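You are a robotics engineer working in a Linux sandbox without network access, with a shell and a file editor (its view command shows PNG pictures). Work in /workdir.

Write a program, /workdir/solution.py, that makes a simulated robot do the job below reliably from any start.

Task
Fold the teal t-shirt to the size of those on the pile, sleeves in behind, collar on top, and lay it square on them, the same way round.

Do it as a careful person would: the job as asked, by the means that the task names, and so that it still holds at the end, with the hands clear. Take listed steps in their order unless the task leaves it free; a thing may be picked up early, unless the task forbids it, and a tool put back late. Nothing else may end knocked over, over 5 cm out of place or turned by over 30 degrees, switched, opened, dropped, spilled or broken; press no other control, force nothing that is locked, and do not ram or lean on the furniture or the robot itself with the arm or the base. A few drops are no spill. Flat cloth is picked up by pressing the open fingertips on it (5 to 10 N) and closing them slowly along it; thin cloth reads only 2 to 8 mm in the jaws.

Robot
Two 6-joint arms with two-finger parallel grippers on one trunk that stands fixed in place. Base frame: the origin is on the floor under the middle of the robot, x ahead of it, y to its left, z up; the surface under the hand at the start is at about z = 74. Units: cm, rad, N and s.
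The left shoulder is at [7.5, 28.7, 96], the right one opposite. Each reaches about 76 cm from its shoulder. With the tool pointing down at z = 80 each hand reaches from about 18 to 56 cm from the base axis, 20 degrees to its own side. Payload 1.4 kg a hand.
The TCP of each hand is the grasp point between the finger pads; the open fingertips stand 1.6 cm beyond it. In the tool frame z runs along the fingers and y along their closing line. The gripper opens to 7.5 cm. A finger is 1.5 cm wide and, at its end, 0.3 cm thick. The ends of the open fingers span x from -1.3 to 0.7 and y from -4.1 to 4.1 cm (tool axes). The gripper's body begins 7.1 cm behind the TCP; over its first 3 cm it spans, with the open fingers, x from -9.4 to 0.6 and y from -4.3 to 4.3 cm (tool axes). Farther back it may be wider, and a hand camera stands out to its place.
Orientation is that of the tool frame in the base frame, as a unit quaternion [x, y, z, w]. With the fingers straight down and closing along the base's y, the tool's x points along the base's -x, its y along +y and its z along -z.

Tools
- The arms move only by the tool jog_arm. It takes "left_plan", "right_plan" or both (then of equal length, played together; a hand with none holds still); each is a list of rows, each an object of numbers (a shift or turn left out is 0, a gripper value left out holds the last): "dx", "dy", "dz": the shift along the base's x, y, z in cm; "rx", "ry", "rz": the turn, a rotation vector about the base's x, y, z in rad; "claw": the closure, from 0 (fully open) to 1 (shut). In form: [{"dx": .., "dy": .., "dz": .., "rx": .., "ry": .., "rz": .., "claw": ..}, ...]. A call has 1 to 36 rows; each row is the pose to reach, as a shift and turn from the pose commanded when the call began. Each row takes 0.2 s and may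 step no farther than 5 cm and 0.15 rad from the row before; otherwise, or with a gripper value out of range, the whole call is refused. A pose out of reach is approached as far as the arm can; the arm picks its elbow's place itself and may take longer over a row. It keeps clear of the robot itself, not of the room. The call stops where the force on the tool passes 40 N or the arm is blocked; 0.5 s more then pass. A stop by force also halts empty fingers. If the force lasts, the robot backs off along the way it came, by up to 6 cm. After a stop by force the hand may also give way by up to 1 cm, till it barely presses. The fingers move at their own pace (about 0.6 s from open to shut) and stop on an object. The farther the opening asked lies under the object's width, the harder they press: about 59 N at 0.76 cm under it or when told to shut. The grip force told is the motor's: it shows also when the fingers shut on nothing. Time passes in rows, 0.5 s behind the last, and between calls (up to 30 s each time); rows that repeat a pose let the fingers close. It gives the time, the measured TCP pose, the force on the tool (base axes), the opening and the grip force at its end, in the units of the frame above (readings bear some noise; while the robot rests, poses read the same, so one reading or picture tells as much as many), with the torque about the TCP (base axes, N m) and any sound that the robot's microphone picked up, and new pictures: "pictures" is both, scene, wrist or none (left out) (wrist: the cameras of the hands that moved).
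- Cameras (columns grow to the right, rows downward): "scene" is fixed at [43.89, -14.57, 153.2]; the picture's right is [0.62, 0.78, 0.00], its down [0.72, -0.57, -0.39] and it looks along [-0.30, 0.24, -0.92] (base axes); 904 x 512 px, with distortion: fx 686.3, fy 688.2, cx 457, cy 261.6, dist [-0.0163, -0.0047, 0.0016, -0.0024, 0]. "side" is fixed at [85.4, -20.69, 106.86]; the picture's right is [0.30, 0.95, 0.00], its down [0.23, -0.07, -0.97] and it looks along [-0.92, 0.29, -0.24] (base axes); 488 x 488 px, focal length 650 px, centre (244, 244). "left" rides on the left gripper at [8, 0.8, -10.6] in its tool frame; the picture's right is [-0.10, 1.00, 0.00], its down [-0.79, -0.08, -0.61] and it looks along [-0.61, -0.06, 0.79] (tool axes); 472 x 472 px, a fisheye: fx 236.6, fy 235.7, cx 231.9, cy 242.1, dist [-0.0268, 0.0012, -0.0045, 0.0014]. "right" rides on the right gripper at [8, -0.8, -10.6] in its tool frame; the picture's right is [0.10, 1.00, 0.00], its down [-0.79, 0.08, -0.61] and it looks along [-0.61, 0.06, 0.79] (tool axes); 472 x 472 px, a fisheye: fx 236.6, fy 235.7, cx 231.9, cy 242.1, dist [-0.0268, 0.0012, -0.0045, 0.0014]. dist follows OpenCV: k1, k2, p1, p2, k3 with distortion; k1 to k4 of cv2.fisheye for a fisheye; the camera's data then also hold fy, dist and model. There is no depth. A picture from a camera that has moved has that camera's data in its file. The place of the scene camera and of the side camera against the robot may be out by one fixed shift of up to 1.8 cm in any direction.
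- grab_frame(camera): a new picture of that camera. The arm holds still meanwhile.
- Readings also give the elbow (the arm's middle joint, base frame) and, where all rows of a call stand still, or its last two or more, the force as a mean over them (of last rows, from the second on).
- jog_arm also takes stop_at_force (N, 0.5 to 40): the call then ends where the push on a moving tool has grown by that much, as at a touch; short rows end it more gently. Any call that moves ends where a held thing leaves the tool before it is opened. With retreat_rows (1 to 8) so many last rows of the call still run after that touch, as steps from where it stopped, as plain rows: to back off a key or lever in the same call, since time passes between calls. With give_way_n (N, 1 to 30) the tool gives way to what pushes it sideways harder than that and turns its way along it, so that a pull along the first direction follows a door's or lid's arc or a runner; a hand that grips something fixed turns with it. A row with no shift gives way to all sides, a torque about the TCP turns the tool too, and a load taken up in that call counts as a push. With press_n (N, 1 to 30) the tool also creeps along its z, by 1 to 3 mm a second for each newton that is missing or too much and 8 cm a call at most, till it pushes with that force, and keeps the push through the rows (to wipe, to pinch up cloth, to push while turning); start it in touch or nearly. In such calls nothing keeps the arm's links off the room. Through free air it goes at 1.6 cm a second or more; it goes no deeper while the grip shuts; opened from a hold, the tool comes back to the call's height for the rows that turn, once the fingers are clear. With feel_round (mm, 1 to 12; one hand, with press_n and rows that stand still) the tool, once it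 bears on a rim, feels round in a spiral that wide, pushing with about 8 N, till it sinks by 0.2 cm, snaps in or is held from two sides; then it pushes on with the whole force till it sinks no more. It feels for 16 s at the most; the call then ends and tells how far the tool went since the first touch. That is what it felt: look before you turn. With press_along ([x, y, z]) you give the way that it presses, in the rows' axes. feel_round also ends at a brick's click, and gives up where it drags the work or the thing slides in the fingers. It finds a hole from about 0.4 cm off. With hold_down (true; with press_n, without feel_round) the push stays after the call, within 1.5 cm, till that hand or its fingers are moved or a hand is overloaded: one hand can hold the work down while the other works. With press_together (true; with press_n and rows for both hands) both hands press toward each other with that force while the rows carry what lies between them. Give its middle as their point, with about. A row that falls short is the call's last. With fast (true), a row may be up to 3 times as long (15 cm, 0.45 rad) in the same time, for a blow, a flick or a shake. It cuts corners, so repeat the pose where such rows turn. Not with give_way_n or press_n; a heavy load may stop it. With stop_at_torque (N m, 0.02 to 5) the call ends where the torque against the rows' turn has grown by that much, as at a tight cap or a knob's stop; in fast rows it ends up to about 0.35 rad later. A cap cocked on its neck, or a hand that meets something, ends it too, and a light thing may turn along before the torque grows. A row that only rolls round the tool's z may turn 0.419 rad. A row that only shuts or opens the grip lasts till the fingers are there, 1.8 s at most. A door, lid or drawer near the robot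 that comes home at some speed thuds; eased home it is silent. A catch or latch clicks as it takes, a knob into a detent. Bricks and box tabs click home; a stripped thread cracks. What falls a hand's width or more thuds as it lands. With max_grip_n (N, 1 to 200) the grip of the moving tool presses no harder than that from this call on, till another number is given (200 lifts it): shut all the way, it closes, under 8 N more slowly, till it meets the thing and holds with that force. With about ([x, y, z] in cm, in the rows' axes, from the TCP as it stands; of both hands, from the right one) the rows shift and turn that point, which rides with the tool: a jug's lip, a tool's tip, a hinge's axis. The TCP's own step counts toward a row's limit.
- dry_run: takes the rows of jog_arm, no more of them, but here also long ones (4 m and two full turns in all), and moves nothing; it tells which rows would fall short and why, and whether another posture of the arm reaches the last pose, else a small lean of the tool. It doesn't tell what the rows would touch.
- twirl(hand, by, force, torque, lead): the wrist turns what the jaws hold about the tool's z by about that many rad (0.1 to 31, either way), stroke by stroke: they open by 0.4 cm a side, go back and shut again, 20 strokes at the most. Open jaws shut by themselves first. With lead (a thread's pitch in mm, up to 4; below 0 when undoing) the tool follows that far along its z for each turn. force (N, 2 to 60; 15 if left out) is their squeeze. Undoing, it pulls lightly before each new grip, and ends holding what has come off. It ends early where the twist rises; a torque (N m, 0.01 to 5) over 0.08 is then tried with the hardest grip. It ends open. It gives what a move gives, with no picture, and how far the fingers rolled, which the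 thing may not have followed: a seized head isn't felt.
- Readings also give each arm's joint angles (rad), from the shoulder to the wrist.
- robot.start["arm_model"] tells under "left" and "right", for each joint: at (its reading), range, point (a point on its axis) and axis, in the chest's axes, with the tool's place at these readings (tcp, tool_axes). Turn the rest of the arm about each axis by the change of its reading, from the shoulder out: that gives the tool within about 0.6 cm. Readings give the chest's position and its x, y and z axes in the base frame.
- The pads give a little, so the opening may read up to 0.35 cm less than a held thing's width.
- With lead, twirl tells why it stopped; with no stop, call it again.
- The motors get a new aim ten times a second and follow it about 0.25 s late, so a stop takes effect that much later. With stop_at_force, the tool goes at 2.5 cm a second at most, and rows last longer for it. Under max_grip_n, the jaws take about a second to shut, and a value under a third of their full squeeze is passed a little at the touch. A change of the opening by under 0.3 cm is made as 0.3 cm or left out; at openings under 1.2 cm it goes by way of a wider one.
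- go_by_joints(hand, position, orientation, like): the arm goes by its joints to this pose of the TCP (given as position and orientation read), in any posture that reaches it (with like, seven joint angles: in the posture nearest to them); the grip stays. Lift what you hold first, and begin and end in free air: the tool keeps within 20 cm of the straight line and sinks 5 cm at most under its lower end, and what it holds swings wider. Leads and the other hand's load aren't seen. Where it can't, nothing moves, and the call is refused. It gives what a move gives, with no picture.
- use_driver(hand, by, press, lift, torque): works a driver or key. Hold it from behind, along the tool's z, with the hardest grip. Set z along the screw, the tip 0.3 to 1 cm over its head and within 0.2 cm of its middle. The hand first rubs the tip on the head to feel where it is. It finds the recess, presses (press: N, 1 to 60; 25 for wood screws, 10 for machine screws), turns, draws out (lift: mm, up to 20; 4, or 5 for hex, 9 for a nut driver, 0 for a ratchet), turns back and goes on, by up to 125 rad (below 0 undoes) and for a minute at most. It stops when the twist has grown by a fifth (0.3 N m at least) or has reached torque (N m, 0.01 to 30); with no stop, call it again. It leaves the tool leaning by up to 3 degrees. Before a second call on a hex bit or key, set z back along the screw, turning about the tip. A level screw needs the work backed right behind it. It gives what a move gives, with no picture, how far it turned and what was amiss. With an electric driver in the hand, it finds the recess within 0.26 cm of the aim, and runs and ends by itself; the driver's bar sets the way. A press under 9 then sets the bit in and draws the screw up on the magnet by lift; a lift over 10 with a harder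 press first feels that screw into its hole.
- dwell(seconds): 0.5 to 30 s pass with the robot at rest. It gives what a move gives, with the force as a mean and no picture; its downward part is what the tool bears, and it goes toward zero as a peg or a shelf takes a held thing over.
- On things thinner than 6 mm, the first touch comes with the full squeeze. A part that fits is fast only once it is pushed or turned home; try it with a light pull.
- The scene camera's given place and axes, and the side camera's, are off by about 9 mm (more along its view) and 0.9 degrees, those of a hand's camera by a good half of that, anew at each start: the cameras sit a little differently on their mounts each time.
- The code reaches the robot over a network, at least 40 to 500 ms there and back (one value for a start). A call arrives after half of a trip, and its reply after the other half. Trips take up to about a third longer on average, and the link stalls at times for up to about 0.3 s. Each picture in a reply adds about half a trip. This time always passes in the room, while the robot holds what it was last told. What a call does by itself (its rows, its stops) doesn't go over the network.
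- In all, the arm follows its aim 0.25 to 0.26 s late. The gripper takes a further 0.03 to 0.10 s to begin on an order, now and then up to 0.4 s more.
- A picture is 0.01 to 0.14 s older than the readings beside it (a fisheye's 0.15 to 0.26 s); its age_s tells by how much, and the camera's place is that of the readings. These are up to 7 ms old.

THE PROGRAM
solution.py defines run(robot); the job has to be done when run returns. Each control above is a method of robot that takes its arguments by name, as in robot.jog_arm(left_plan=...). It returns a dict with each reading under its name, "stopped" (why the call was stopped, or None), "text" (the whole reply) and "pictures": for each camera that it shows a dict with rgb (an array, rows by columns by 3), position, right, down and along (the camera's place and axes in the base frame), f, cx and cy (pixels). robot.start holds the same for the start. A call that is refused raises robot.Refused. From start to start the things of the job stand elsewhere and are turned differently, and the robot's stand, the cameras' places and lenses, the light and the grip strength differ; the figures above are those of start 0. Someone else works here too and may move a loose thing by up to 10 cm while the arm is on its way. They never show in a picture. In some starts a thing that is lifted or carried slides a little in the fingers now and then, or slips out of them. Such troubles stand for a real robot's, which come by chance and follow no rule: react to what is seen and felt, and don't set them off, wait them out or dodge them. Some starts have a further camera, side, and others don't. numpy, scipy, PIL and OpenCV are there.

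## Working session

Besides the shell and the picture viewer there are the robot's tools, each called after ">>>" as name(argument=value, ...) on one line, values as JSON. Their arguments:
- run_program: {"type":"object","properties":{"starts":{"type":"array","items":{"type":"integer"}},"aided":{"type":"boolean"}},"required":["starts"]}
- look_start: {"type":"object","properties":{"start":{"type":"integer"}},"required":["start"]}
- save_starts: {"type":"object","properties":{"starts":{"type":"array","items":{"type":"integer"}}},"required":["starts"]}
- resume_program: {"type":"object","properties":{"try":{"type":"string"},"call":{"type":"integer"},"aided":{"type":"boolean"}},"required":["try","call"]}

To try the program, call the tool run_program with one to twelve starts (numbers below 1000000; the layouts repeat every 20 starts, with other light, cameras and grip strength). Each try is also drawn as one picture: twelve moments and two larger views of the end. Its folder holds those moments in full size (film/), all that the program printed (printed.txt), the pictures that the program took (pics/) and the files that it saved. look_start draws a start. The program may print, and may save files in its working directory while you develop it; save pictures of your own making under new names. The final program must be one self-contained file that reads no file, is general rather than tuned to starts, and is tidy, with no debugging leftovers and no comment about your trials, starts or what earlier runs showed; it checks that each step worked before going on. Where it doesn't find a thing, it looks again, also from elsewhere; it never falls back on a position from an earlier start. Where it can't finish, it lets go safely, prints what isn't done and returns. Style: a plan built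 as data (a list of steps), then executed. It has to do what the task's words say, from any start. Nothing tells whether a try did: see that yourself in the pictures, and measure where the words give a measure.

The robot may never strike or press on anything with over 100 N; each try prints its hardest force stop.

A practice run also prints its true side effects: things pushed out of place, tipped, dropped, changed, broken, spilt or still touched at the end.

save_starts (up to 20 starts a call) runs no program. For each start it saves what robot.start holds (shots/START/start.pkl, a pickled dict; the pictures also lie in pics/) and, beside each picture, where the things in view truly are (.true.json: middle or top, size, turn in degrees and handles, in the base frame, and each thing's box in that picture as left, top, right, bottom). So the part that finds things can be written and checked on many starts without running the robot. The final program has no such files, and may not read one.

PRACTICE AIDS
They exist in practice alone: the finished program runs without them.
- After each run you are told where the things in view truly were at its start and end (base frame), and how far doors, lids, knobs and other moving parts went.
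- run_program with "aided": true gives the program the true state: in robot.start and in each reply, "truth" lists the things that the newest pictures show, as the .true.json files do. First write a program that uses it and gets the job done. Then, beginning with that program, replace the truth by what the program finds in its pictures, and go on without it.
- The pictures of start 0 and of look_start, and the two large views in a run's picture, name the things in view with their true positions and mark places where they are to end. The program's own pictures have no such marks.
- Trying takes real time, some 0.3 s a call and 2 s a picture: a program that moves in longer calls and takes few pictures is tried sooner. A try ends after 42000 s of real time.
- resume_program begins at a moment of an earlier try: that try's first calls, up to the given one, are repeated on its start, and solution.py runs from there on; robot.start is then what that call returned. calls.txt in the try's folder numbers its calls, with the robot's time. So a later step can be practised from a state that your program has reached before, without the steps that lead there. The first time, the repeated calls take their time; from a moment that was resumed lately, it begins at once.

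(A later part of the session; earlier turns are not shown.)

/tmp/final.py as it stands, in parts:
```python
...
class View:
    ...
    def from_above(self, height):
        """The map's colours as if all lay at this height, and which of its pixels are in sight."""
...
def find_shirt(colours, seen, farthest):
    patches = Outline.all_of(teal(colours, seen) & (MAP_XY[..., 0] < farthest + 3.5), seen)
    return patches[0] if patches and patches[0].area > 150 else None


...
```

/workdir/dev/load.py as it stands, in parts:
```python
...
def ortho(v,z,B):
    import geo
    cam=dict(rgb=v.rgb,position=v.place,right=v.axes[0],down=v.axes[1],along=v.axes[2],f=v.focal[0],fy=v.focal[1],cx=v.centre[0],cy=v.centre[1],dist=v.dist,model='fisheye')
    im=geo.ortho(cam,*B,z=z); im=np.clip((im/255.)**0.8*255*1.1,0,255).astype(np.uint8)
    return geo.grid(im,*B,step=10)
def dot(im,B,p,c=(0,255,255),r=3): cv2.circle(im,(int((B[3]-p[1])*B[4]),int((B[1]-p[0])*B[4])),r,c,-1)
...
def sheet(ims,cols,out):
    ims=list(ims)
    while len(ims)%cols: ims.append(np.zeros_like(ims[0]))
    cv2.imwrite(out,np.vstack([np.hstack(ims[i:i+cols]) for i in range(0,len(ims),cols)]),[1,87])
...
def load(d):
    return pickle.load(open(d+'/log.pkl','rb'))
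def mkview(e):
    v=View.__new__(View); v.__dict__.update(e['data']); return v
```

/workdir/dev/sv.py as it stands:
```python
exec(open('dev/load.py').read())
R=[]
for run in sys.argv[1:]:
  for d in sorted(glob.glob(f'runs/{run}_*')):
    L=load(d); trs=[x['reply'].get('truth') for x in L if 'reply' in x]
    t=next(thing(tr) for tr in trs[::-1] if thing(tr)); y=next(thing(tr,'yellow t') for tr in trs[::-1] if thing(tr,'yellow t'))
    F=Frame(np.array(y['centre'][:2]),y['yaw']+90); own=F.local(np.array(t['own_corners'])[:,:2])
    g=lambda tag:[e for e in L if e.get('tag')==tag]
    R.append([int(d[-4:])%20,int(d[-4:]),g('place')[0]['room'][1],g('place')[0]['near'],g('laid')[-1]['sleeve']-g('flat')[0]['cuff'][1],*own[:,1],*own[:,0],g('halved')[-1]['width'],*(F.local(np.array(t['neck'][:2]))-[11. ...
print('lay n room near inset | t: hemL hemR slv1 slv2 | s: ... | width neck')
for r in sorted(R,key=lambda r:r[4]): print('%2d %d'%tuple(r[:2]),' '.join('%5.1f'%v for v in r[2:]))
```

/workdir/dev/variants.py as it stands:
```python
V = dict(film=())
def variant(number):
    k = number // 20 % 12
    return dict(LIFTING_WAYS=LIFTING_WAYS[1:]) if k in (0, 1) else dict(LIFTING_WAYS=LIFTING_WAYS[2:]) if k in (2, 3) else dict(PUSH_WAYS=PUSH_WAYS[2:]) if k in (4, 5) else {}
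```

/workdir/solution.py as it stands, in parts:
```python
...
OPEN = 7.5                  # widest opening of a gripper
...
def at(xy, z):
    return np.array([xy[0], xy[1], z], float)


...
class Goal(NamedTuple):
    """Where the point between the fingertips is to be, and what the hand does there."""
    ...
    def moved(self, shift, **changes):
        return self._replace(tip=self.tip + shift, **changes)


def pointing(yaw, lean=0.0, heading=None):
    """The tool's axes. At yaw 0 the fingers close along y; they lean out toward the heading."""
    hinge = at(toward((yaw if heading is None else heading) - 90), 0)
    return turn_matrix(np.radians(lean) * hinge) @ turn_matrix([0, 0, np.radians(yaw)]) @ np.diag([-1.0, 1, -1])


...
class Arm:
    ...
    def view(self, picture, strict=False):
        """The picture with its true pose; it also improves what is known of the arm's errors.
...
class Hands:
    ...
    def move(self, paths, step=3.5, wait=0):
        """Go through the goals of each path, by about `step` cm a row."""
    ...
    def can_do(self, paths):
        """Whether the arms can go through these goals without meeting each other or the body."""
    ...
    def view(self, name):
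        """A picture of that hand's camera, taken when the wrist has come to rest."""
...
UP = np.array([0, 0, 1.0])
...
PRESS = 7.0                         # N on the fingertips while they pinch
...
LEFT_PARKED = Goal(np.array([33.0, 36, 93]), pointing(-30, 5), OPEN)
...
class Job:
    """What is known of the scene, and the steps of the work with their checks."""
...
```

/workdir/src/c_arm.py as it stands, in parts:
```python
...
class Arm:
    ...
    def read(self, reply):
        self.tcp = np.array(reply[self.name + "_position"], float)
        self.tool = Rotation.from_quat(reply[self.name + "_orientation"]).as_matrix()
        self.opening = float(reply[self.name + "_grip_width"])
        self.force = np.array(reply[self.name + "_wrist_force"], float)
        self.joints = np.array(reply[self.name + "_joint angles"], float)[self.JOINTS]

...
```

```bash
cd /workdir; for n in 7212 7252 7279 7235; do echo == $n; grep "# slip\|# retake\|# laid\|# chosen" runs/041_start$n/log.txt | head -14 | cut -c1-130; done; cat > /tmp/v.py <<'EOF'
exec(open('dev/load.py').read())
ims=[]
for n in (7212,7252,7279,7235):
    L=load(f'runs/041_start{n}'); V=[e for e in L if e['kind']=='view' and e['name']=='right']
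    print(n,[ (e['where'].split('/')[0][:9],np.degrees(e['errors']).round(1).tolist()) for e in V[:9]][1:])
    a=next(e for e in V if 'aim_at' in e['where']); ims.append(cv2.resize(a['data']['rgb'][...,::-1],(330,330)))
for n in (7212,7252,7279,7235):
    L=load(f'runs/041_start{n}'); V=[e for e in L if e['kind']=='view' and e['name']=='right']
    a=next(e for e in V if 'aim_at' in e['where']); ims.append(cv2.resize(ortho(mkview(a),75,[10,60,-40,10,6]),(330,330)))
sheet(ims,4,'view/g.jpg')
EOF
python /tmp/v.py
```

```text
== 7212
  # chosen {'choice': [-26, -20]}
  # slip {'name': 'left', 'slip': [-0.47, -0.44, 0.11], 'doubt': 0.0, 'goal': [36.22, 12.01, 74.2]}
  # retake {}
  # retake {}
  # slip {'name': 'right', 'slip': [0.0, 0.0, 0.0], 'doubt': 1.0, 'goal': [22.41, -21.84, 74.2]}
  # laid {'length': 42.54, 'width': 23.86, 'sleeve': 22.68, 'area': 671.75}
  # chosen {'choice': [-26, -20]}
  # slip {'name': 'left', 'slip': [-0.28, -0.17, 0.18], 'doubt': 0.0, 'goal': [36.44, 12.51, 74.2]}
  # retake {}
  # retake {}
  # slip {'name': 'right', 'slip': [0.0, 0.0, 0.0], 'doubt': 1.0, 'goal': [22.15, -21.75, 74.2]}
  # chosen {'choice': [-26, -20]}
  # slip {'name': 'left', 'slip': [-0.31, -0.12, 0.24], 'doubt': 0.0, 'goal': [36.44, 12.51, 74.2]}
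  # retake {}
== 7252
  # chosen {'choice': [-26, -20]}
  # slip {'name': 'left', 'slip': [-0.18, -0.77, 0.02], 'doubt': 0.0, 'goal': [36.73, 11.75, 74.2]}
  # slip {'name': 'right', 'slip': [0.0, 0.0, 0.0], 'doubt': 1.0, 'goal': [22.79, -22.2, 74.2]}
  # laid {'length': 42.64, 'width': 23.8, 'sleeve': 22.65, 'area': 681.88}
  # chosen {'choice': [-26, -20]}
  # slip {'name': 'left', 'slip': [0.11, -0.29, 0.39], 'doubt': 0.0, 'goal': [36.95, 12.01, 74.2]}
  # slip {'name': 'right', 'slip': [0.0, 0.0, 0.0], 'doubt': 1.0, 'goal': [22.5, -22.17, 74.2]}
  # laid {'length': 42.64, 'width': 23.85, 'sleeve': 22.67, 'area': 681.06}
  # chosen {'choice': [-26, -20]}
  # slip {'name': 'left', 'slip': [-0.17, -0.17, 0.19], 'doubt': 0.0, 'goal': [36.7, 12.26, 74.2]}
  # retake {}
  # retake {}
  # slip {'name': 'right', 'slip': [0.0, 0.0, 0.0], 'doubt': 1.0, 'goal': [22.55, -22.16, 74.2]}
  # laid {'length': 42.67, 'width': 23.86, 'sleeve': 22.52, 'area': 682.06}
== 7279
  # chosen {'choice': [-26, -20]}
  # slip {'name': 'left', 'slip': [-0.15, -1.36, 0.2], 'doubt': 0.0, 'goal': [44.68, 18.38, 74.2]}
  # slip {'name': 'right', 'slip': [0.0, 0.0, 0.0], 'doubt': 1.0, 'goal': [26.59, -13.64, 74.2]}
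  # laid {'length': 43.29, 'width': 24.22, 'sleeve': 22.72, 'area': 694.62}
  # chosen {'choice': [-26, -20]}
  # slip {'name': 'left', 'slip': [0.67, -0.35, 0.28], 'doubt': 0.0, 'goal': [45.43, 19.38, 74.2]}
  # slip {'name': 'right', 'slip': [0.0, 0.0, 0.0], 'doubt': 1.0, 'goal': [26.85, -13.39, 74.2]}
  # laid {'length': 43.33, 'width': 24.07, 'sleeve': 22.59, 'area': 693.69}
  # chosen {'choice': [-26, -20]}
  # slip {'name': 'left', 'slip': [0.54, -0.32, 0.22], 'doubt': 0.0, 'goal': [45.42, 19.38, 74.2]}
  # slip {'name': 'right', 'slip': [0.0, 0.0, 0.0], 'doubt': 1.0, 'goal': [26.73, -13.36, 74.2]}
  # laid {'length': 43.29, 'width': 24.09, 'sleeve': 22.73, 'area': 693.12}
== 7235
  # chosen {'choice': [-13, -10]}
  # slip {'name': 'left', 'slip': [-0.46, -1.25, 0.0], 'doubt': 0.0, 'goal': [45.44, 15.62, 74.2]}
  # slip {'name': 'right', 'slip': [-0.06, 0.02, 0.12], 'doubt': 0.0, 'goal': [27.74, -16.42, 74.2]}
  # laid {'length': 44.32, 'width': 25.69, 'sleeve': 33.32, 'area': 1105.12}
  # slip {'name': 'left', 'slip': [0.09, -0.98, 0.03], 'doubt': 0.0, 'goal': [51.71, 22.23, 74.2]}
  # slip {'name': 'right', 'slip': [-0.02, -0.7, 0.15], 'doubt': 0.0, 'goal': [60.22, -6.78, 74.2]}
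  # chosen {'choice': [0, [-70, 20], [72, 24]]}
  # slip {'name': 'left', 'slip': [-0.09, 0.02, 0.15], 'doubt': 0.0, 'goal': [27.08, -13.44, 74.3]}
  # slip {'name': 'right', 'slip': [0.04, 0.59, 0.13], 'doubt': 0.0, 'goal': [43.73, -14.86, 74.3]}
  # chosen {'choice': [[[39.1, -28.02], 10.87], 4, 3.0]}
  # chosen {'choice': [0, 0, -82, 29, 0.4, [-160, 28], [-15, 24]]}
  # slip {'name': 'left', 'slip': [0.14, -1.23, -1.19], 'doubt': 0.02, 'goal': [30.11, 5.98, 74.6]}
  # slip {'name': 'right', 'slip': [0.3, 0.44, 0.05], 'doubt': 0.0, 'goal': [42.87, 6.0, 74.6]}
  # chosen {'choice': [[[40.07, -35.88], 0.21], 4, 3.0]}
7212 [('find_thin', [0.0, 1.4, -1.5, -1.1, -0.2, 0.1]), ('find_thin', [0.0, 1.5, -1.9, -1.3, -0.1, 0.2]), ('find_thin', [0.0, 1.5, -2.0, -1.2, -0.1, 0.2]), ('find_thin', [0.0, 1.5, -2.0, -1.3, -0.1, 0.2]), ('lay_out', [-0.1, 1.5, -2.1, -1.2, -0.0, 0.1]), ('check_lai', [-0.1, 1.6, -2.2, -1.2, 0.0, 0.1]), ('check_lai', [-0.1, 1.6, -2.2, -1.3, 0.0, 0.1]), ('check_lai', [-0.1, 1.6, -2.2, -1.3, 0.0, 0.1])]
7252 [('find_thin', [-0.0, 2.2, -1.4, -0.0, -0.2, 0.1]), ('find_thin', [0.0, 2.0, -1.7, -0.1, -0.3, 0.3]), ('find_thin', [-0.0, 2.1, -1.6, -0.0, -0.2, 0.3]), ('find_thin', [0.0, 2.1, -1.7, -0.2, -0.2, 0.3]), ('lay_out', [-0.1, 2.1, -1.9, -0.1, -0.2, 0.2]), ('check_lai', [-0.1, 2.1, -2.0, -0.2, -0.1, 0.2]), ('check_lai', [-0.1, 2.1, -1.9, -0.2, -0.1, 0.3]), ('check_lai', [-0.1, 2.0, -1.9, -0.3, -0.2, 0.3])]
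7279 [('find_thin', [-0.0, 1.5, 0.6, 1.5, 0.0, -0.0]), ('find_thin', [0.0, 1.4, 0.4, 1.3, -0.0, 0.0]), ('lay_out', [-0.0, 1.3, 0.3, 1.4, 0.0, -0.0]), ('check_lai', [-0.0, 1.4, 0.2, 1.2, 0.0, -0.1]), ('lay_out', [-0.1, 1.5, 0.1, 1.3, 0.0, -0.1]), ('check_lai', [-0.1, 1.6, 0.0, 1.1, 0.1, -0.1]), ('lay_out', [-0.1, 1.5, -0.0, 1.2, 0.1, -0.2]), ('check_lai', [-0.1, 1.6, -0.1, 1.1, 0.1, -0.1])]
7235 [('find_thin', [-0.1, -0.1, -0.3, 1.1, 0.2, 0.1]), ('find_thin', [-0.0, -0.2, -0.2, 0.9, 0.1, 0.1]), ('lay_out', [-0.0, -0.4, -0.3, 0.9, 0.2, 0.1]), ('check_lai', [-0.0, -0.4, -0.3, 0.8, 0.1, 0.0]), ('fold_far_', [-0.1, -0.5, -0.3, 0.8, 0.2, 0.1]), ('check_str', [-0.0, -0.4, -0.2, 0.7, 0.1, -0.0]), ('fold_in_h', [-0.1, -0.6, -0.1, 0.7, 0.1, 0.1]), ('check_hal', [-0.0, -0.6, -0.1, 0.6, 0.1, 0.1])]
```

View /workdir/view/g.jpg

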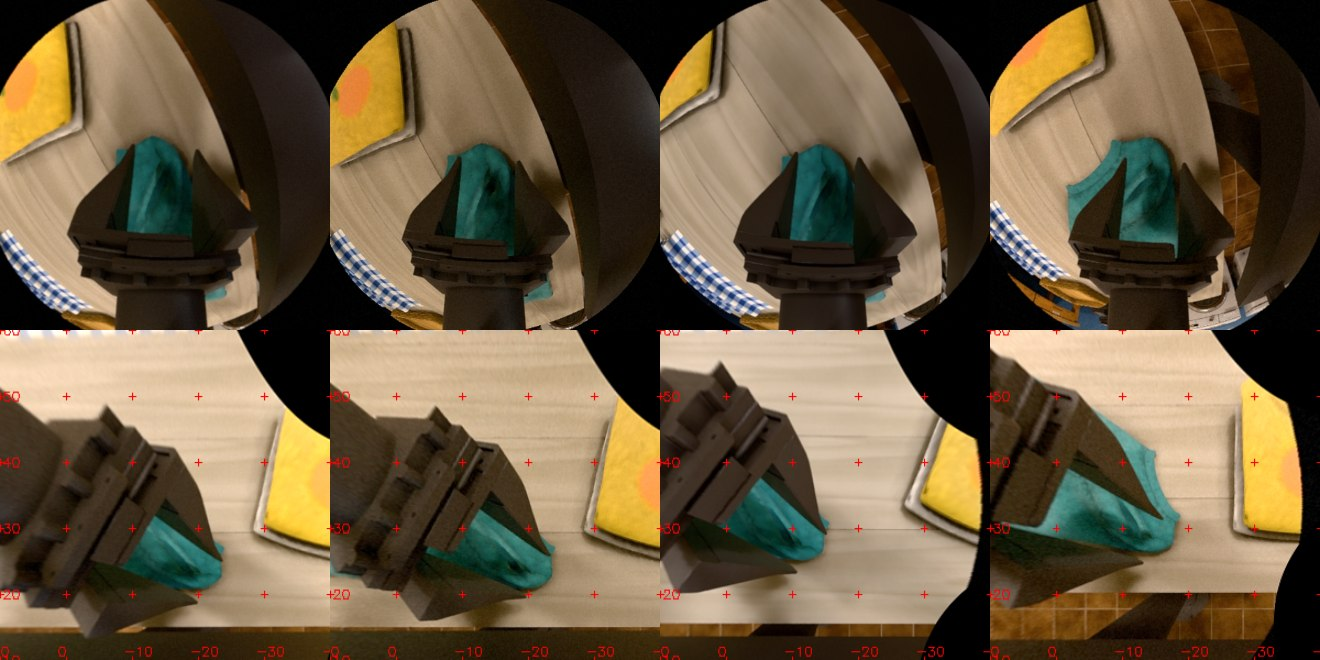

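```bash
cd /workdir; grep "# dry" runs/041_start7212/log.txt | head -2 | cut -c1-420;  grep "# trouble" runs/041_start7212/log.txt | sed 's/.*solution.Trouble//' ; cat > /tmp/v.py <<'EOF'
exec(open('dev/load.py').read())
L=load('runs/041_start7212'); ims=[]
for e in [e for e in L if e['kind']=='view' and 'look_at_shirt' in e['where']]:
    col,seen=mkview(e).from_above(74.5); o=find_shirt(col,seen,62); print(e['where'][:14],o and (round(o.hidden,3),o.area))
    if len(ims)<3 or 'check' in e['where'] and len(ims)<6:
        im=ortho(mkview(e),74.5,[10,60,-30,25,6]); 
        for p in o.points[::3]: dot(im,[10,60,-30,25,6],p,(0,0,255),1)
        for p in o.edge[::3]: dot(im,[10,60,-30,25,6],p,(0,255,255),1)
        ims.append(im)
sheet(ims,3,'view/g.jpg')
import collections
c=collections.Counter()
for d in sorted(glob.glob('runs/03[789]_*')):
    L=load(d); V=[e for e in L if e['kind']=='view' and e['where'].startswith('find_things/look_at_shirt')]
    if len(V)>1: print(d[-4:],int(d[-4:])%20,[ (o:=find_shirt(*mkview(e).from_above(75),62)) and round(float(o.hidden),2) for e in V])
EOF
python /tmp/v.py
```

```text
  # dry {'text': "right hand would fall short: row 2, 3 (row 2: the arm would meet the robot's body; short by 6.6 cm and 0.035 rad; no clear posture reaches the last pose from here; it does with the tool turned by [-0.244, 0.07, 0.0] rad about the base axes)"}
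  # dry {'text': 'every row is in reach'}
  # trouble {'text': '.py", line 1199, in fault_in\n    action(job)\n    ~~~~~~^^^^^\n  File "solution.py", line 968, in lay_out\n    self.handle(paths, TABLE + 1, [(4, 4.5), (5, 3.5)])\n    ~~~~~~~~~~~^^^^^^^^^^^^^^^^^^^^^^^^^^^^^^^^^^^^^^^^\n  File "solution.py", line 864, in handle\n    shifts = self.aim_at({name: path[0] for name, path in paths.items()}, height)\n  File "solution.py", line 826, in aim_at\n    require(doubt < 0.55 and np.linalg.norm(slip[:2]) < 3.5, "the shirt is not where it was seen")\n    ~~~~~~~^^^^^^^^^^^^^^^^^^^^^^^^^^^^^^^^^^^^^^^^^^^^^^^^^^^^^^^^^^^^^^^^^^^^^^^^^^^^^^^^^^^^^^^\n  File "solution.py", line 697, in require\n    raise kind(fault)\n<run_path>.Trouble: the shirt is not where it was seen\n'}
  # trouble {'text': 'Traceback (most recent call last):\n  File "solution.py", line 1199, in fault_in\n    action(job)\n    ~~~~~~^^^^^\n  File "solution.py", line 974, in check_laid_out\n    require(38 < s.max() < 48 and 22 < t[s > 26].max() < 32 and self.shirt.area > 950, "the shirt is not flat")\n    ~~~~~~~^^^^^^^^^^^^^^^^^^^^^^^^^^^^^^^^^^^^^^^^^^^^^^^^^^^^^^^^^^^^^^^^^^^^^^^^^^^^^^^^^^^^^^^^^^^^^^^^^^^^\n  File "solution.py", line 697, in require\n    raise kind(fault)\n<run_path>.Trouble: the shirt is not flat\n'}
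  # trouble {'text': '.py", line 1199, in fault_in\n    action(job)\n    ~~~~~~^^^^^\n  File "solution.py", line 968, in lay_out\n    self.handle(paths, TABLE + 1, [(4, 4.5), (5, 3.5)])\n    ~~~~~~~~~~~^^^^^^^^^^^^^^^^^^^^^^^^^^^^^^^^^^^^^^^^\n  File "solution.py", line 864, in handle\n    shifts = self.aim_at({name: path[0] for name, path in paths.items()}, height)\n  File "solution.py", line 826, in aim_at\n    require(doubt < 0.55 and np.linalg.norm(slip[:2]) < 3.5, "the shirt is not where it was seen")\n    ~~~~~~~^^^^^^^^^^^^^^^^^^^^^^^^^^^^^^^^^^^^^^^^^^^^^^^^^^^^^^^^^^^^^^^^^^^^^^^^^^^^^^^^^^^^^^^\n  File "solution.py", line 697, in require\n    raise kind(fault)\n<run_path>.Trouble: the shirt is not where it was seen\n'}
  # trouble {'text': '^^^\n  File "solution.py", line 971, in check_laid_out\n    self.look_at_shirt(TABLE + 0.5, SHIRT_VIEWS)\n    ~~~~~~~~~~~~~~~~~~^^^^^^^^^^^^^^^^^^^^^^^^^^\n  File "solution.py", line 772, in look_at_shirt\n    self.shirt = self.survey("shirt", partial(find_shirt, farthest=self.room[1]), height, stations)\n                 ~~~~~~~~~~~^^^^^^^^^^^^^^^^^^^^^^^^^^^^^^^^^^^^^^^^^^^^^^^^^^^^^^^^^^^^^^^^^^^^^^^\n  File "solution.py", line 767, in survey\n    require(found and found.hidden < 0.1, f"the {what} is not in sight")\n    ~~~~~~~^^^^^^^^^^^^^^^^^^^^^^^^^^^^^^^^^^^^^^^^^^^^^^^^^^^^^^^^^^^^^\n  File "solution.py", line 697, in require\n    raise kind(fault)\n<run_path>.Trouble: the shirt is not in sight\n'}
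  # trouble {'text': '.py", line 1199, in fault_in\n    action(job)\n    ~~~~~~^^^^^\n  File "solution.py", line 968, in lay_out\n    self.handle(paths, TABLE + 1, [(4, 4.5), (5, 3.5)])\n    ~~~~~~~~~~~^^^^^^^^^^^^^^^^^^^^^^^^^^^^^^^^^^^^^^^^\n  File "solution.py", line 864, in handle\n    shifts = self.aim_at({name: path[0] for name, path in paths.items()}, height)\n  File "solution.py", line 826, in aim_at\n    require(doubt < 0.55 and np.linalg.norm(slip[:2]) < 3.5, "the shirt is not where it was seen")\n    ~~~~~~~^^^^^^^^^^^^^^^^^^^^^^^^^^^^^^^^^^^^^^^^^^^^^^^^^^^^^^^^^^^^^^^^^^^^^^^^^^^^^^^^^^^^^^^\n  File "solution.py", line 697, in require\n    raise kind(fault)\n<run_path>.Trouble: the shirt is not where it was seen\n'}
  # trouble {'text': '^^^\n  File "solution.py", line 971, in check_laid_out\n    self.look_at_shirt(TABLE + 0.5, SHIRT_VIEWS)\n    ~~~~~~~~~~~~~~~~~~^^^^^^^^^^^^^^^^^^^^^^^^^^\n  File "solution.py", line 772, in look_at_shirt\n    self.shirt = self.survey("shirt", partial(find_shirt, farthest=self.room[1]), height, stations)\n                 ~~~~~~~~~~~^^^^^^^^^^^^^^^^^^^^^^^^^^^^^^^^^^^^^^^^^^^^^^^^^^^^^^^^^^^^^^^^^^^^^^^\n  File "solution.py", line 767, in survey\n    require(found and found.hidden < 0.1, f"the {what} is not in sight")\n    ~~~~~~~^^^^^^^^^^^^^^^^^^^^^^^^^^^^^^^^^^^^^^^^^^^^^^^^^^^^^^^^^^^^^\n  File "solution.py", line 697, in require\n    raise kind(fault)\n<run_path>.Trouble: the shirt is not in sight\n'}
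find_things/lo (np.float64(0.082), np.float64(677.5))
find_things/lo (np.float64(0.185), np.float64(587.6875))
find_things/lo (np.float64(0.397), np.float64(533.375))
check_laid_out (np.float64(0.1), np.float64(671.75))
check_laid_out (np.float64(0.195), np.float64(583.0))
check_laid_out (np.float64(0.395), np.float64(513.1875))
check_laid_out (np.float64(0.102), np.float64(670.375))
check_laid_out (np.float64(0.195), np.float64(584.4375))
check_laid_out (np.float64(0.393), np.float64(522.5625))
check_laid_out (np.float64(0.107), np.float64(666.0625))
check_laid_out (np.float64(0.2), np.float64(580.5))
check_laid_out (np.float64(0.4), np.float64(506.3125))
6546 6 [0.05, 0.14, 0.07]
6832 12 [0.05, 0.16, 0.39]
7026 6 [0.03, 0.14, 0.05]
```

View /workdir/view/g.jpg

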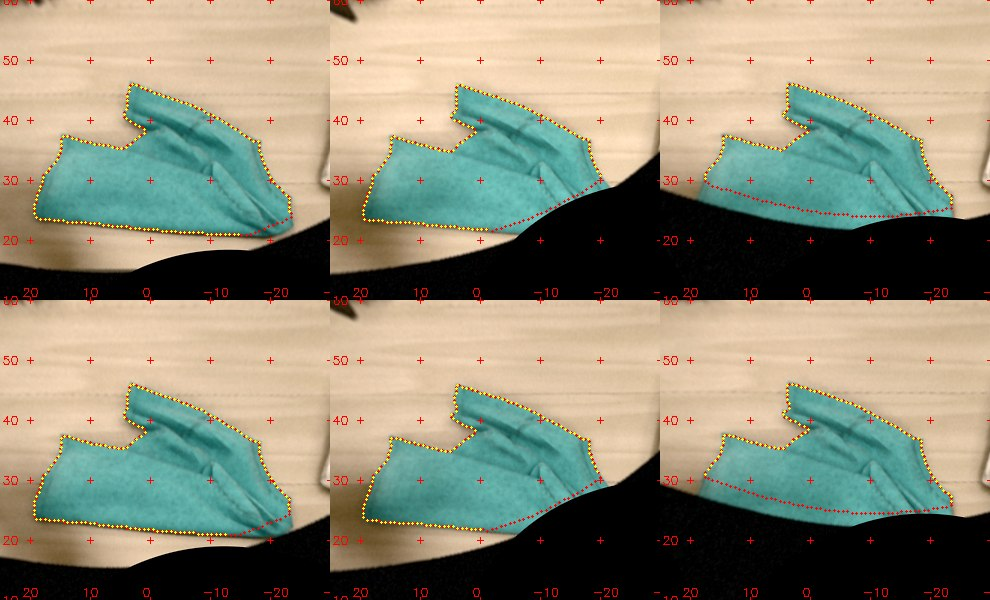

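```bash
cd /workdir; grep "# short" runs/03[789]*/log.txt runs/041*/log.txt | cut -c1-260 | head; cat > dev/probe3.py <<'EOF'

def run(robot):
    job = Job(robot); H = job.hands; out = open('probe.txt', 'w')
    H.move({"left": [LEFT_PARKED], "right": [Goal(np.array([28.0, -10, 101]), pointing(0, 10), OPEN)]}, step=4.5, wait=1)
    H.view("right")
    globals()['note'] = lambda *a, **k: None
    for x, y, base in ((22.5, -22, 83), (20.5, -22, 78), (20.5, -31, 78), (20.5, -10, 78), (18.5, -22, 73)):
        out.write(f"{x} {y} fold {base}\n")
        for yaw in (-40, -26, -13, 2, 15, 30):
            row = []
            for lean in (-20, -10, 0, 10, 20):
                g = Goal(at((x, y), 74.2), pointing(base + yaw, lean), 5.0)
                row.append('ok' if H.can_do({"right": [g.moved(6 * UP), g._replace(force=-PRESS * UP), g]}) else '--')
            out.write(f"  {yaw:4d} " + ' '.join(row) + "\n"); out.flush()
EOF
cat src/[a-e]_*.py dev/variants.py dev/harness.py dev/probe3.py > solution.py
```

```text
(no output)
```

>>> run_program(starts=[7452], aided=true)

```text
start 7452: the program ran to its end; ended at 47 s after 152 calls; force stops 0; side effects: none; picture: runs/042_start7452/film.png
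truly, at the start (base frame, cm): teal t-shirt middle [30.5, -2.2, 75.2], its own corners (two of the hem, then the upper outer ends) [[37.9, 14.8, 75.1], [33.4, 12.0, 74.2], [44.9, 2.4, 74.9], [32.0, -11.8, 74.6]], the middle of its top edge [31.9, -19.9, 74.2], 47% lying open; folded yellow t-shirt middle [38.1, -39.6, 77.1], turned -104.0 degrees; folded white t-shirt middle [38.0, -39.4, 75.0], turned -106.0 degrees; wooden cruet stand middle [68.6, -39.0, 75.3], turned 90.0 degrees
truly, at the end (base frame, cm): teal t-shirt middle [30.5, -2.2, 75.2], its own corners (two of the hem, then the upper outer ends) [[37.9, 14.8, 75.1], [33.4, 12.0, 74.2], [44.9, 2.4, 74.9], [32.0, -11.8, 74.6]], the middle of its top edge [31.9, -19.9, 74.2], 47% lying open; folded yellow t-shirt middle [38.1, -39.6, 77.1], turned -104.0 degrees; folded white t-shirt middle [38.0, -39.4, 75.0], turned -106.0 degrees
```

```bash
cd /workdir; cat runs/042*/probe.txt; python dev/ql.py 041; python dev/wd.py 041 | tail -3; python dev/sv.py 041 | tail -3
```

```text
22.5 -22 fold 83
   -40 ok ok -- -- --
   -26 ok ok -- -- --
   -13 ok -- -- -- --
     2 -- -- -- -- --
    15 -- -- -- -- --
    30 -- -- -- -- --
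20.5 -22 fold 78
   -40 ok ok -- -- --
   -26 -- -- -- -- --
   -13 -- -- -- -- --
     2 -- -- -- -- --
    15 -- -- -- -- --
    30 -- -- -- -- --
20.5 -31 fold 78
   -40 ok ok -- -- --
   -26 -- -- -- -- --
   -13 -- -- -- -- --
     2 -- -- -- -- --
    15 -- -- -- -- --
    30 -- -- -- -- --
20.5 -10 fold 78
   -40 ok -- -- -- --
   -26 -- -- -- -- --
   -13 -- -- -- -- --
     2 -- -- -- -- --
    15 -- -- -- -- --
    30 -- -- -- -- --
18.5 -22 fold 73
   -40 -- -- -- -- --
   -26 -- -- -- -- --
   -13 -- -- -- -- --
     2 -- -- -- -- --
    15 -- -- -- -- --
    30 -- -- -- -- --
      rough  fill     l     w waist rough     h worst   nks   nkt    ms    mt shear  turn   len    wf    LR |   ang    px  len0
 7437  19.7  19.5  19.3  19.5  18.4  -0.3  20.7  19.2  20.0   0.2  20.0  20.4  19.7  -0.8  -2.5  -1.0   0.4  -0.4  -0.6  -0.1  -0.6
mean   18.5  18.3  18.4  18.7  18.6   0.6  20.4  17.7  19.1   1.5  19.5  19.0  18.8   0.2  -0.4  -0.3   0.5   0.6   0.1   0.0  -0.0
sd      0.8   0.8   0.6   0.6   0.4   0.4   0.6   0.8   0.4   0.7   0.4   1.0   0.4   0.5   1.0   0.6   0.6   0.6   0.5   0.2   0.9Traceback (most recent call last):
  File "/workdir/dev/ql.py", line 28, in <module>
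    for n,q,x in R[-12:]: print(n,'',' '.join('%5.1f'%v if k!='fill' else '%5.2f'%v for k,v in q.items()),'|',' '.join('%5.1f'%v for v in x.values()))
                                                                                                              ~~~~~~~~^^^^^^^^^^^^^^^^^^^^^^^^^^^^^^^
  File "/workdir/dev/ql.py", line 28, in <genexpr>
    for n,q,x in R[-12:]: print(n,'',' '.join('%5.1f'%v if k!='fill' else '%5.2f'%v for k,v in q.items()),'|',' '.join('%5.1f'%v for v in x.values()))
                                                                                                                       ~~~~~~~^~
TypeError: must be real number, not list
Traceback (most recent call last):
  File "/workdir/dev/sv.py", line 9, in <module>
    R.append([int(d[-4:])%20,int(d[-4:]),g('place')[0]['room'][1],g('place')[0]['near'],g('laid')[-1]['sleeve']-g('flat')[0]['cuff'][1],*own[:,1],*own[:,0],g('halved')[-1]['width'],*(F.local(np.array(t['neck'][:2]))-[11.45,0])])
                                                                                                                ~~~~~~~~~^^^
IndexError: list index out of range
```

```bash
cd /workdir; grep -m1 -A9 "name': 'right', 'slip" runs/038_start6832/log.txt | cut -c1-250; cat > dev/probe3.py <<'EOF'

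def run(robot):
    job = Job(robot); H = job.hands; out = open('probe.txt', 'w')
    station = Goal(np.array([28.0, -10, 101]), pointing(0, 10), OPEN)
    H.move({"left": [LEFT_PARKED], "right": [station]}, step=4.5, wait=1)
    H.view("right")
    globals()['note'] = lambda *a, **k: None
    for now, opening in ((7.5, 5.0), (5.0, 5.0), (3.0, 3.0), (7.5, 7.5)):
        H.move({"right": [station._replace(opening=now)]}, wait=3)
        for y in (-22, -31):
          row = []
          for yaw, lean in ((100, 0), (85, 0), (70, 0), (70, -10), (55, 0), (55, -10), (40, 0), (40, -10), (85, 10), (-95, 0)):
            low, high = 17, 27
            for _ in range(5):
                x = (low + high) / 2
                g = Goal(at((x, y), 74.2), pointing(yaw, lean), opening)
                if H.can_do({"right": [g.moved(6 * UP), g._replace(force=-PRESS * UP), g]}): high = x
                else: low = x
            row.append('%d/%d:%.1f' % (yaw, lean, high))
          out.write(f"{now} {opening} y={y} " + ' '.join(row) + "\n"); out.flush()
EOF
cat src/[a-e]_*.py dev/variants.py dev/harness.py dev/probe3.py > solution.py
```

```text
  # slip {'name': 'right', 'slip': [0.26, 0.33, -0.04], 'doubt': 0.0, 'goal': [23.11, -21.97, 74.2]}
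13 jog_arm lay_out/handle/pinch/move/jog t=19.6 real=153 stop=None | l n=9 p=[36.87, 12.54, 75.92] F=[-1.9, -1.8, 10.5] w=4.51 g=0.2 | r n=9 p=[22.59, -22.01, 75.94] F=[-2.3, 0.3, 14.2] w=4.99 g=0.1
  # miss {'left': [-0.11, -0.14, 0.18], 'right': [-0.38, -0.31, 0.1]}
14 jog_arm lay_out/handle/pinch/move/jog t=21.4 real=268 stop=None | l n=5 p=[36.43, 12.87, 75.92] F=[-3.7, 1.0, 9.1] w=0.3 g=52.8 | r n=5 p=[24.03, -21.73, 75.96] F=[0.1, 0.0, 15.2] w=0.39 g=8.4
  # miss {'left': [-0.56, 0.13, 0.16], 'right': [1.18, 0.01, 0.04]}
  # held {'widths': {'left': 0.3, 'right': 0.39}}
15 jog_arm lay_out/handle/move/jog t=25.6 real=446 stop=None | l n=17 p=[53.01, 24.81, 114.95] F=[-3.1, 0.1, -2.3] w=0.28 g=53.3 | r n=17 p=[54.61, -13.79, 114.73] F=[-2.4, -1.1, -2.3] w=0.35 g=5.6
  # miss {'left': [0.07, -0.35, 0.08], 'right': [-0.01, 0.06, -0.04]}
16 jog_arm lay_out/handle/move/jog t=30.3 real=591 stop=None | l n=19 p=[29.01, 24.88, 77.36] F=[-1.8, 0.0, 0.6] w=0.28 g=52.8 | r n=19 p=[28.92, -13.61, 77.3] F=[0.3, -0.1, 1.6] w=0.23 g=52.6
  # miss {'left': [0.36, -0.36, -0.1], 'right': [-0.01, 0.08, -0.05]}
```

>>> run_program(starts=[7472], aided=true)

```text
start 7472: the program ran to its end; ended at 52 s after 406 calls; force stops 0; side effects: none; picture: runs/043_start7472/film.png
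truly, at the start (base frame, cm): teal t-shirt middle [30.5, -2.2, 75.2], its own corners (two of the hem, then the upper outer ends) [[37.9, 14.8, 75.1], [33.4, 12.0, 74.2], [44.9, 2.4, 74.9], [32.0, -11.8, 74.6]], the middle of its top edge [31.9, -19.9, 74.2], 47% lying open; folded yellow t-shirt middle [38.1, -39.6, 77.1], turned -104.0 degrees; folded white t-shirt middle [38.0, -39.4, 75.0], turned -106.0 degrees
truly, at the end (base frame, cm): teal t-shirt middle [30.5, -2.2, 75.2], its own corners (two of the hem, then the upper outer ends) [[37.9, 14.8, 75.1], [33.4, 12.0, 74.2], [44.9, 2.4, 74.9], [32.0, -11.8, 74.6]], the middle of its top edge [31.9, -19.9, 74.2], 47% lying open; folded yellow t-shirt middle [38.1, -39.6, 77.1], turned -104.0 degrees; folded white t-shirt middle [38.0, -39.4, 75.0], turned -106.0 degrees
```

```bash
cd /workdir; cat runs/043*/probe.txt
```

```text
7.5 5.0 y=-22 100/0:25.1 85/0:23.6 70/0:23.2 70/-10:22.6 55/0:22.6 55/-10:21.7 40/0:24.2 40/-10:20.4 85/10:23.9 -95/0:25.1
7.5 5.0 y=-31 100/0:25.4 85/0:23.9 70/0:23.6 70/-10:22.6 55/0:22.6 55/-10:21.7 40/0:24.2 40/-10:20.4 85/10:24.2 -95/0:25.1
5.0 5.0 y=-22 100/0:23.9 85/0:22.3 70/0:22.0 70/-10:21.4 55/0:22.3 55/-10:20.8 40/0:24.2 40/-10:19.8 85/10:22.6 -95/0:23.9
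5.0 5.0 y=-31 100/0:24.2 85/0:22.6 70/0:22.3 70/-10:21.4 55/0:22.6 55/-10:20.8 40/0:24.2 40/-10:19.8 85/10:22.9 -95/0:23.9
3.0 3.0 y=-22 100/0:23.2 85/0:21.4 70/0:21.1 70/-10:20.8 55/0:22.3 55/-10:19.8 40/0:24.2 40/-10:19.2 85/10:21.7 -95/0:22.9
3.0 3.0 y=-31 100/0:23.2 85/0:21.4 70/0:21.4 70/-10:20.4 55/0:22.6 55/-10:19.8 40/0:24.2 40/-10:19.2 85/10:21.7 -95/0:22.6
7.5 7.5 y=-22 100/0:25.1 85/0:23.6 70/0:23.2 70/-10:22.6 55/0:22.6 55/-10:21.7 40/0:24.2 40/-10:20.4 85/10:23.9 -95/0:25.1
7.5 7.5 y=-31 100/0:25.4 85/0:23.9 70/0:23.6 70/-10:22.6 55/0:22.6 55/-10:21.7 40/0:24.2 40/-10:20.4 85/10:24.2 -95/0:25.1
```

```bash
cd /workdir; ls; ls src dev old; wc -l src/*; cat dev/variants.py; cat dev/build.sh; cat dev/final_build.sh
```

```text
__pycache__
dev
old
pics
runs
shots
solution.py
src
start0
view
dev:
build.sh
ck.py
cl.py
cm.pkl
cm.py
cm_data.py
cm_fit.pkl
cm_fit.py
collect.py
ct.py
ct2.py
ct3.py
e1.py
e2.py
e3.py
e4.py
e5.py
e6.py
e7.py
e8.py
ed.py
end.py
fake.py
fc.py
fin.py
final.py
final_build.sh
fit1.py
fit2.py
fit3.py
fit4.py
fit5.py
fl.py
geo.py
harness.py
hd.py
hg.py
hm.py
hp.py
kin.py
lay.py
lg.sh
lib.py
ln.py
load.py
looks.py
manh.py
maps.py
mc.py
mc2.py
mh.py
mh2.py
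mh3.py
mh4.py
mont.py
notes.py
o1.py
o2.py
op.py
ov.py
p1.py
p10.py
p11.py
p12.py
p13.py
p14.py
p15.py
p16.py
p17.py
p18.py
p19.py
p2.py
p20.py
p3.py
p4.py
p5.py
p6.py
p7.py
p8.py
p9.py
pr.py
probe.py
probe2.py
probe3.py
q1.py
q2.py
q3.py
q4.py
q5.py
q6.py
q7.py
q8.py
q9.py
ql.py
r1.py
replan.py
res.py
rp2.py
seq.py
sl.py
spy.py
sq.py
sv.py
t1.py
t10.py
t2.py
t3.py
t4.py
t5.py
t6.py
t7.py
t8.py
t9.py
tc.py
tile.py
tr.py
tt.py
u1.py
u2.py
u3.py
u4.py
u5.py
u6.py
v1.py
v10.py
v11.py
v12.py
v2.py
v3.py
v4.py
v5.py
v6.py
v7.py
v8.py
v9.py
variants.py
w1.py
w2.py
w3.py
w4.py
w5.py
wd.py
x1.py
x2.py
x3.py
x4.py
x5.py
x6.py
y1.py
y2.py
y3.py
zp.py
zq.py
zr.py
zs.py
zt.py
zw.py

old:
e_job_012.py
e_job_015.py
e_job_z.py
final_040.py
src024
src025
src029
src030
src031
src032
src033
src034
src036
src037
src038
src040
variants_012.py
variants_015.py
variants_z.py

src:
a_head.py
b_view.py
c_arm.py
d_shape.py
e_job.py
   57 src/a_head.py
  149 src/b_view.py
  293 src/c_arm.py
  128 src/d_shape.py
  598 src/e_job.py
 1225 total
V = dict(film=())
def variant(number):
    k = number // 20 % 12
    return dict(LIFTING_WAYS=LIFTING_WAYS[1:]) if k in (0, 1) else dict(LIFTING_WAYS=LIFTING_WAYS[2:]) if k in (2, 3) else dict(PUSH_WAYS=PUSH_WAYS[2:]) if k in (4, 5) else {}
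cd /workdir; cat src/[a-e]_*.py dev/variants.py dev/harness.py > solution.py; python -c "import solution"
cd /workdir; cat src/[a-e]_*.py | grep -v 'note(' > ${1:-solution.py}; python -m py_compile ${1:-solution.py}
```

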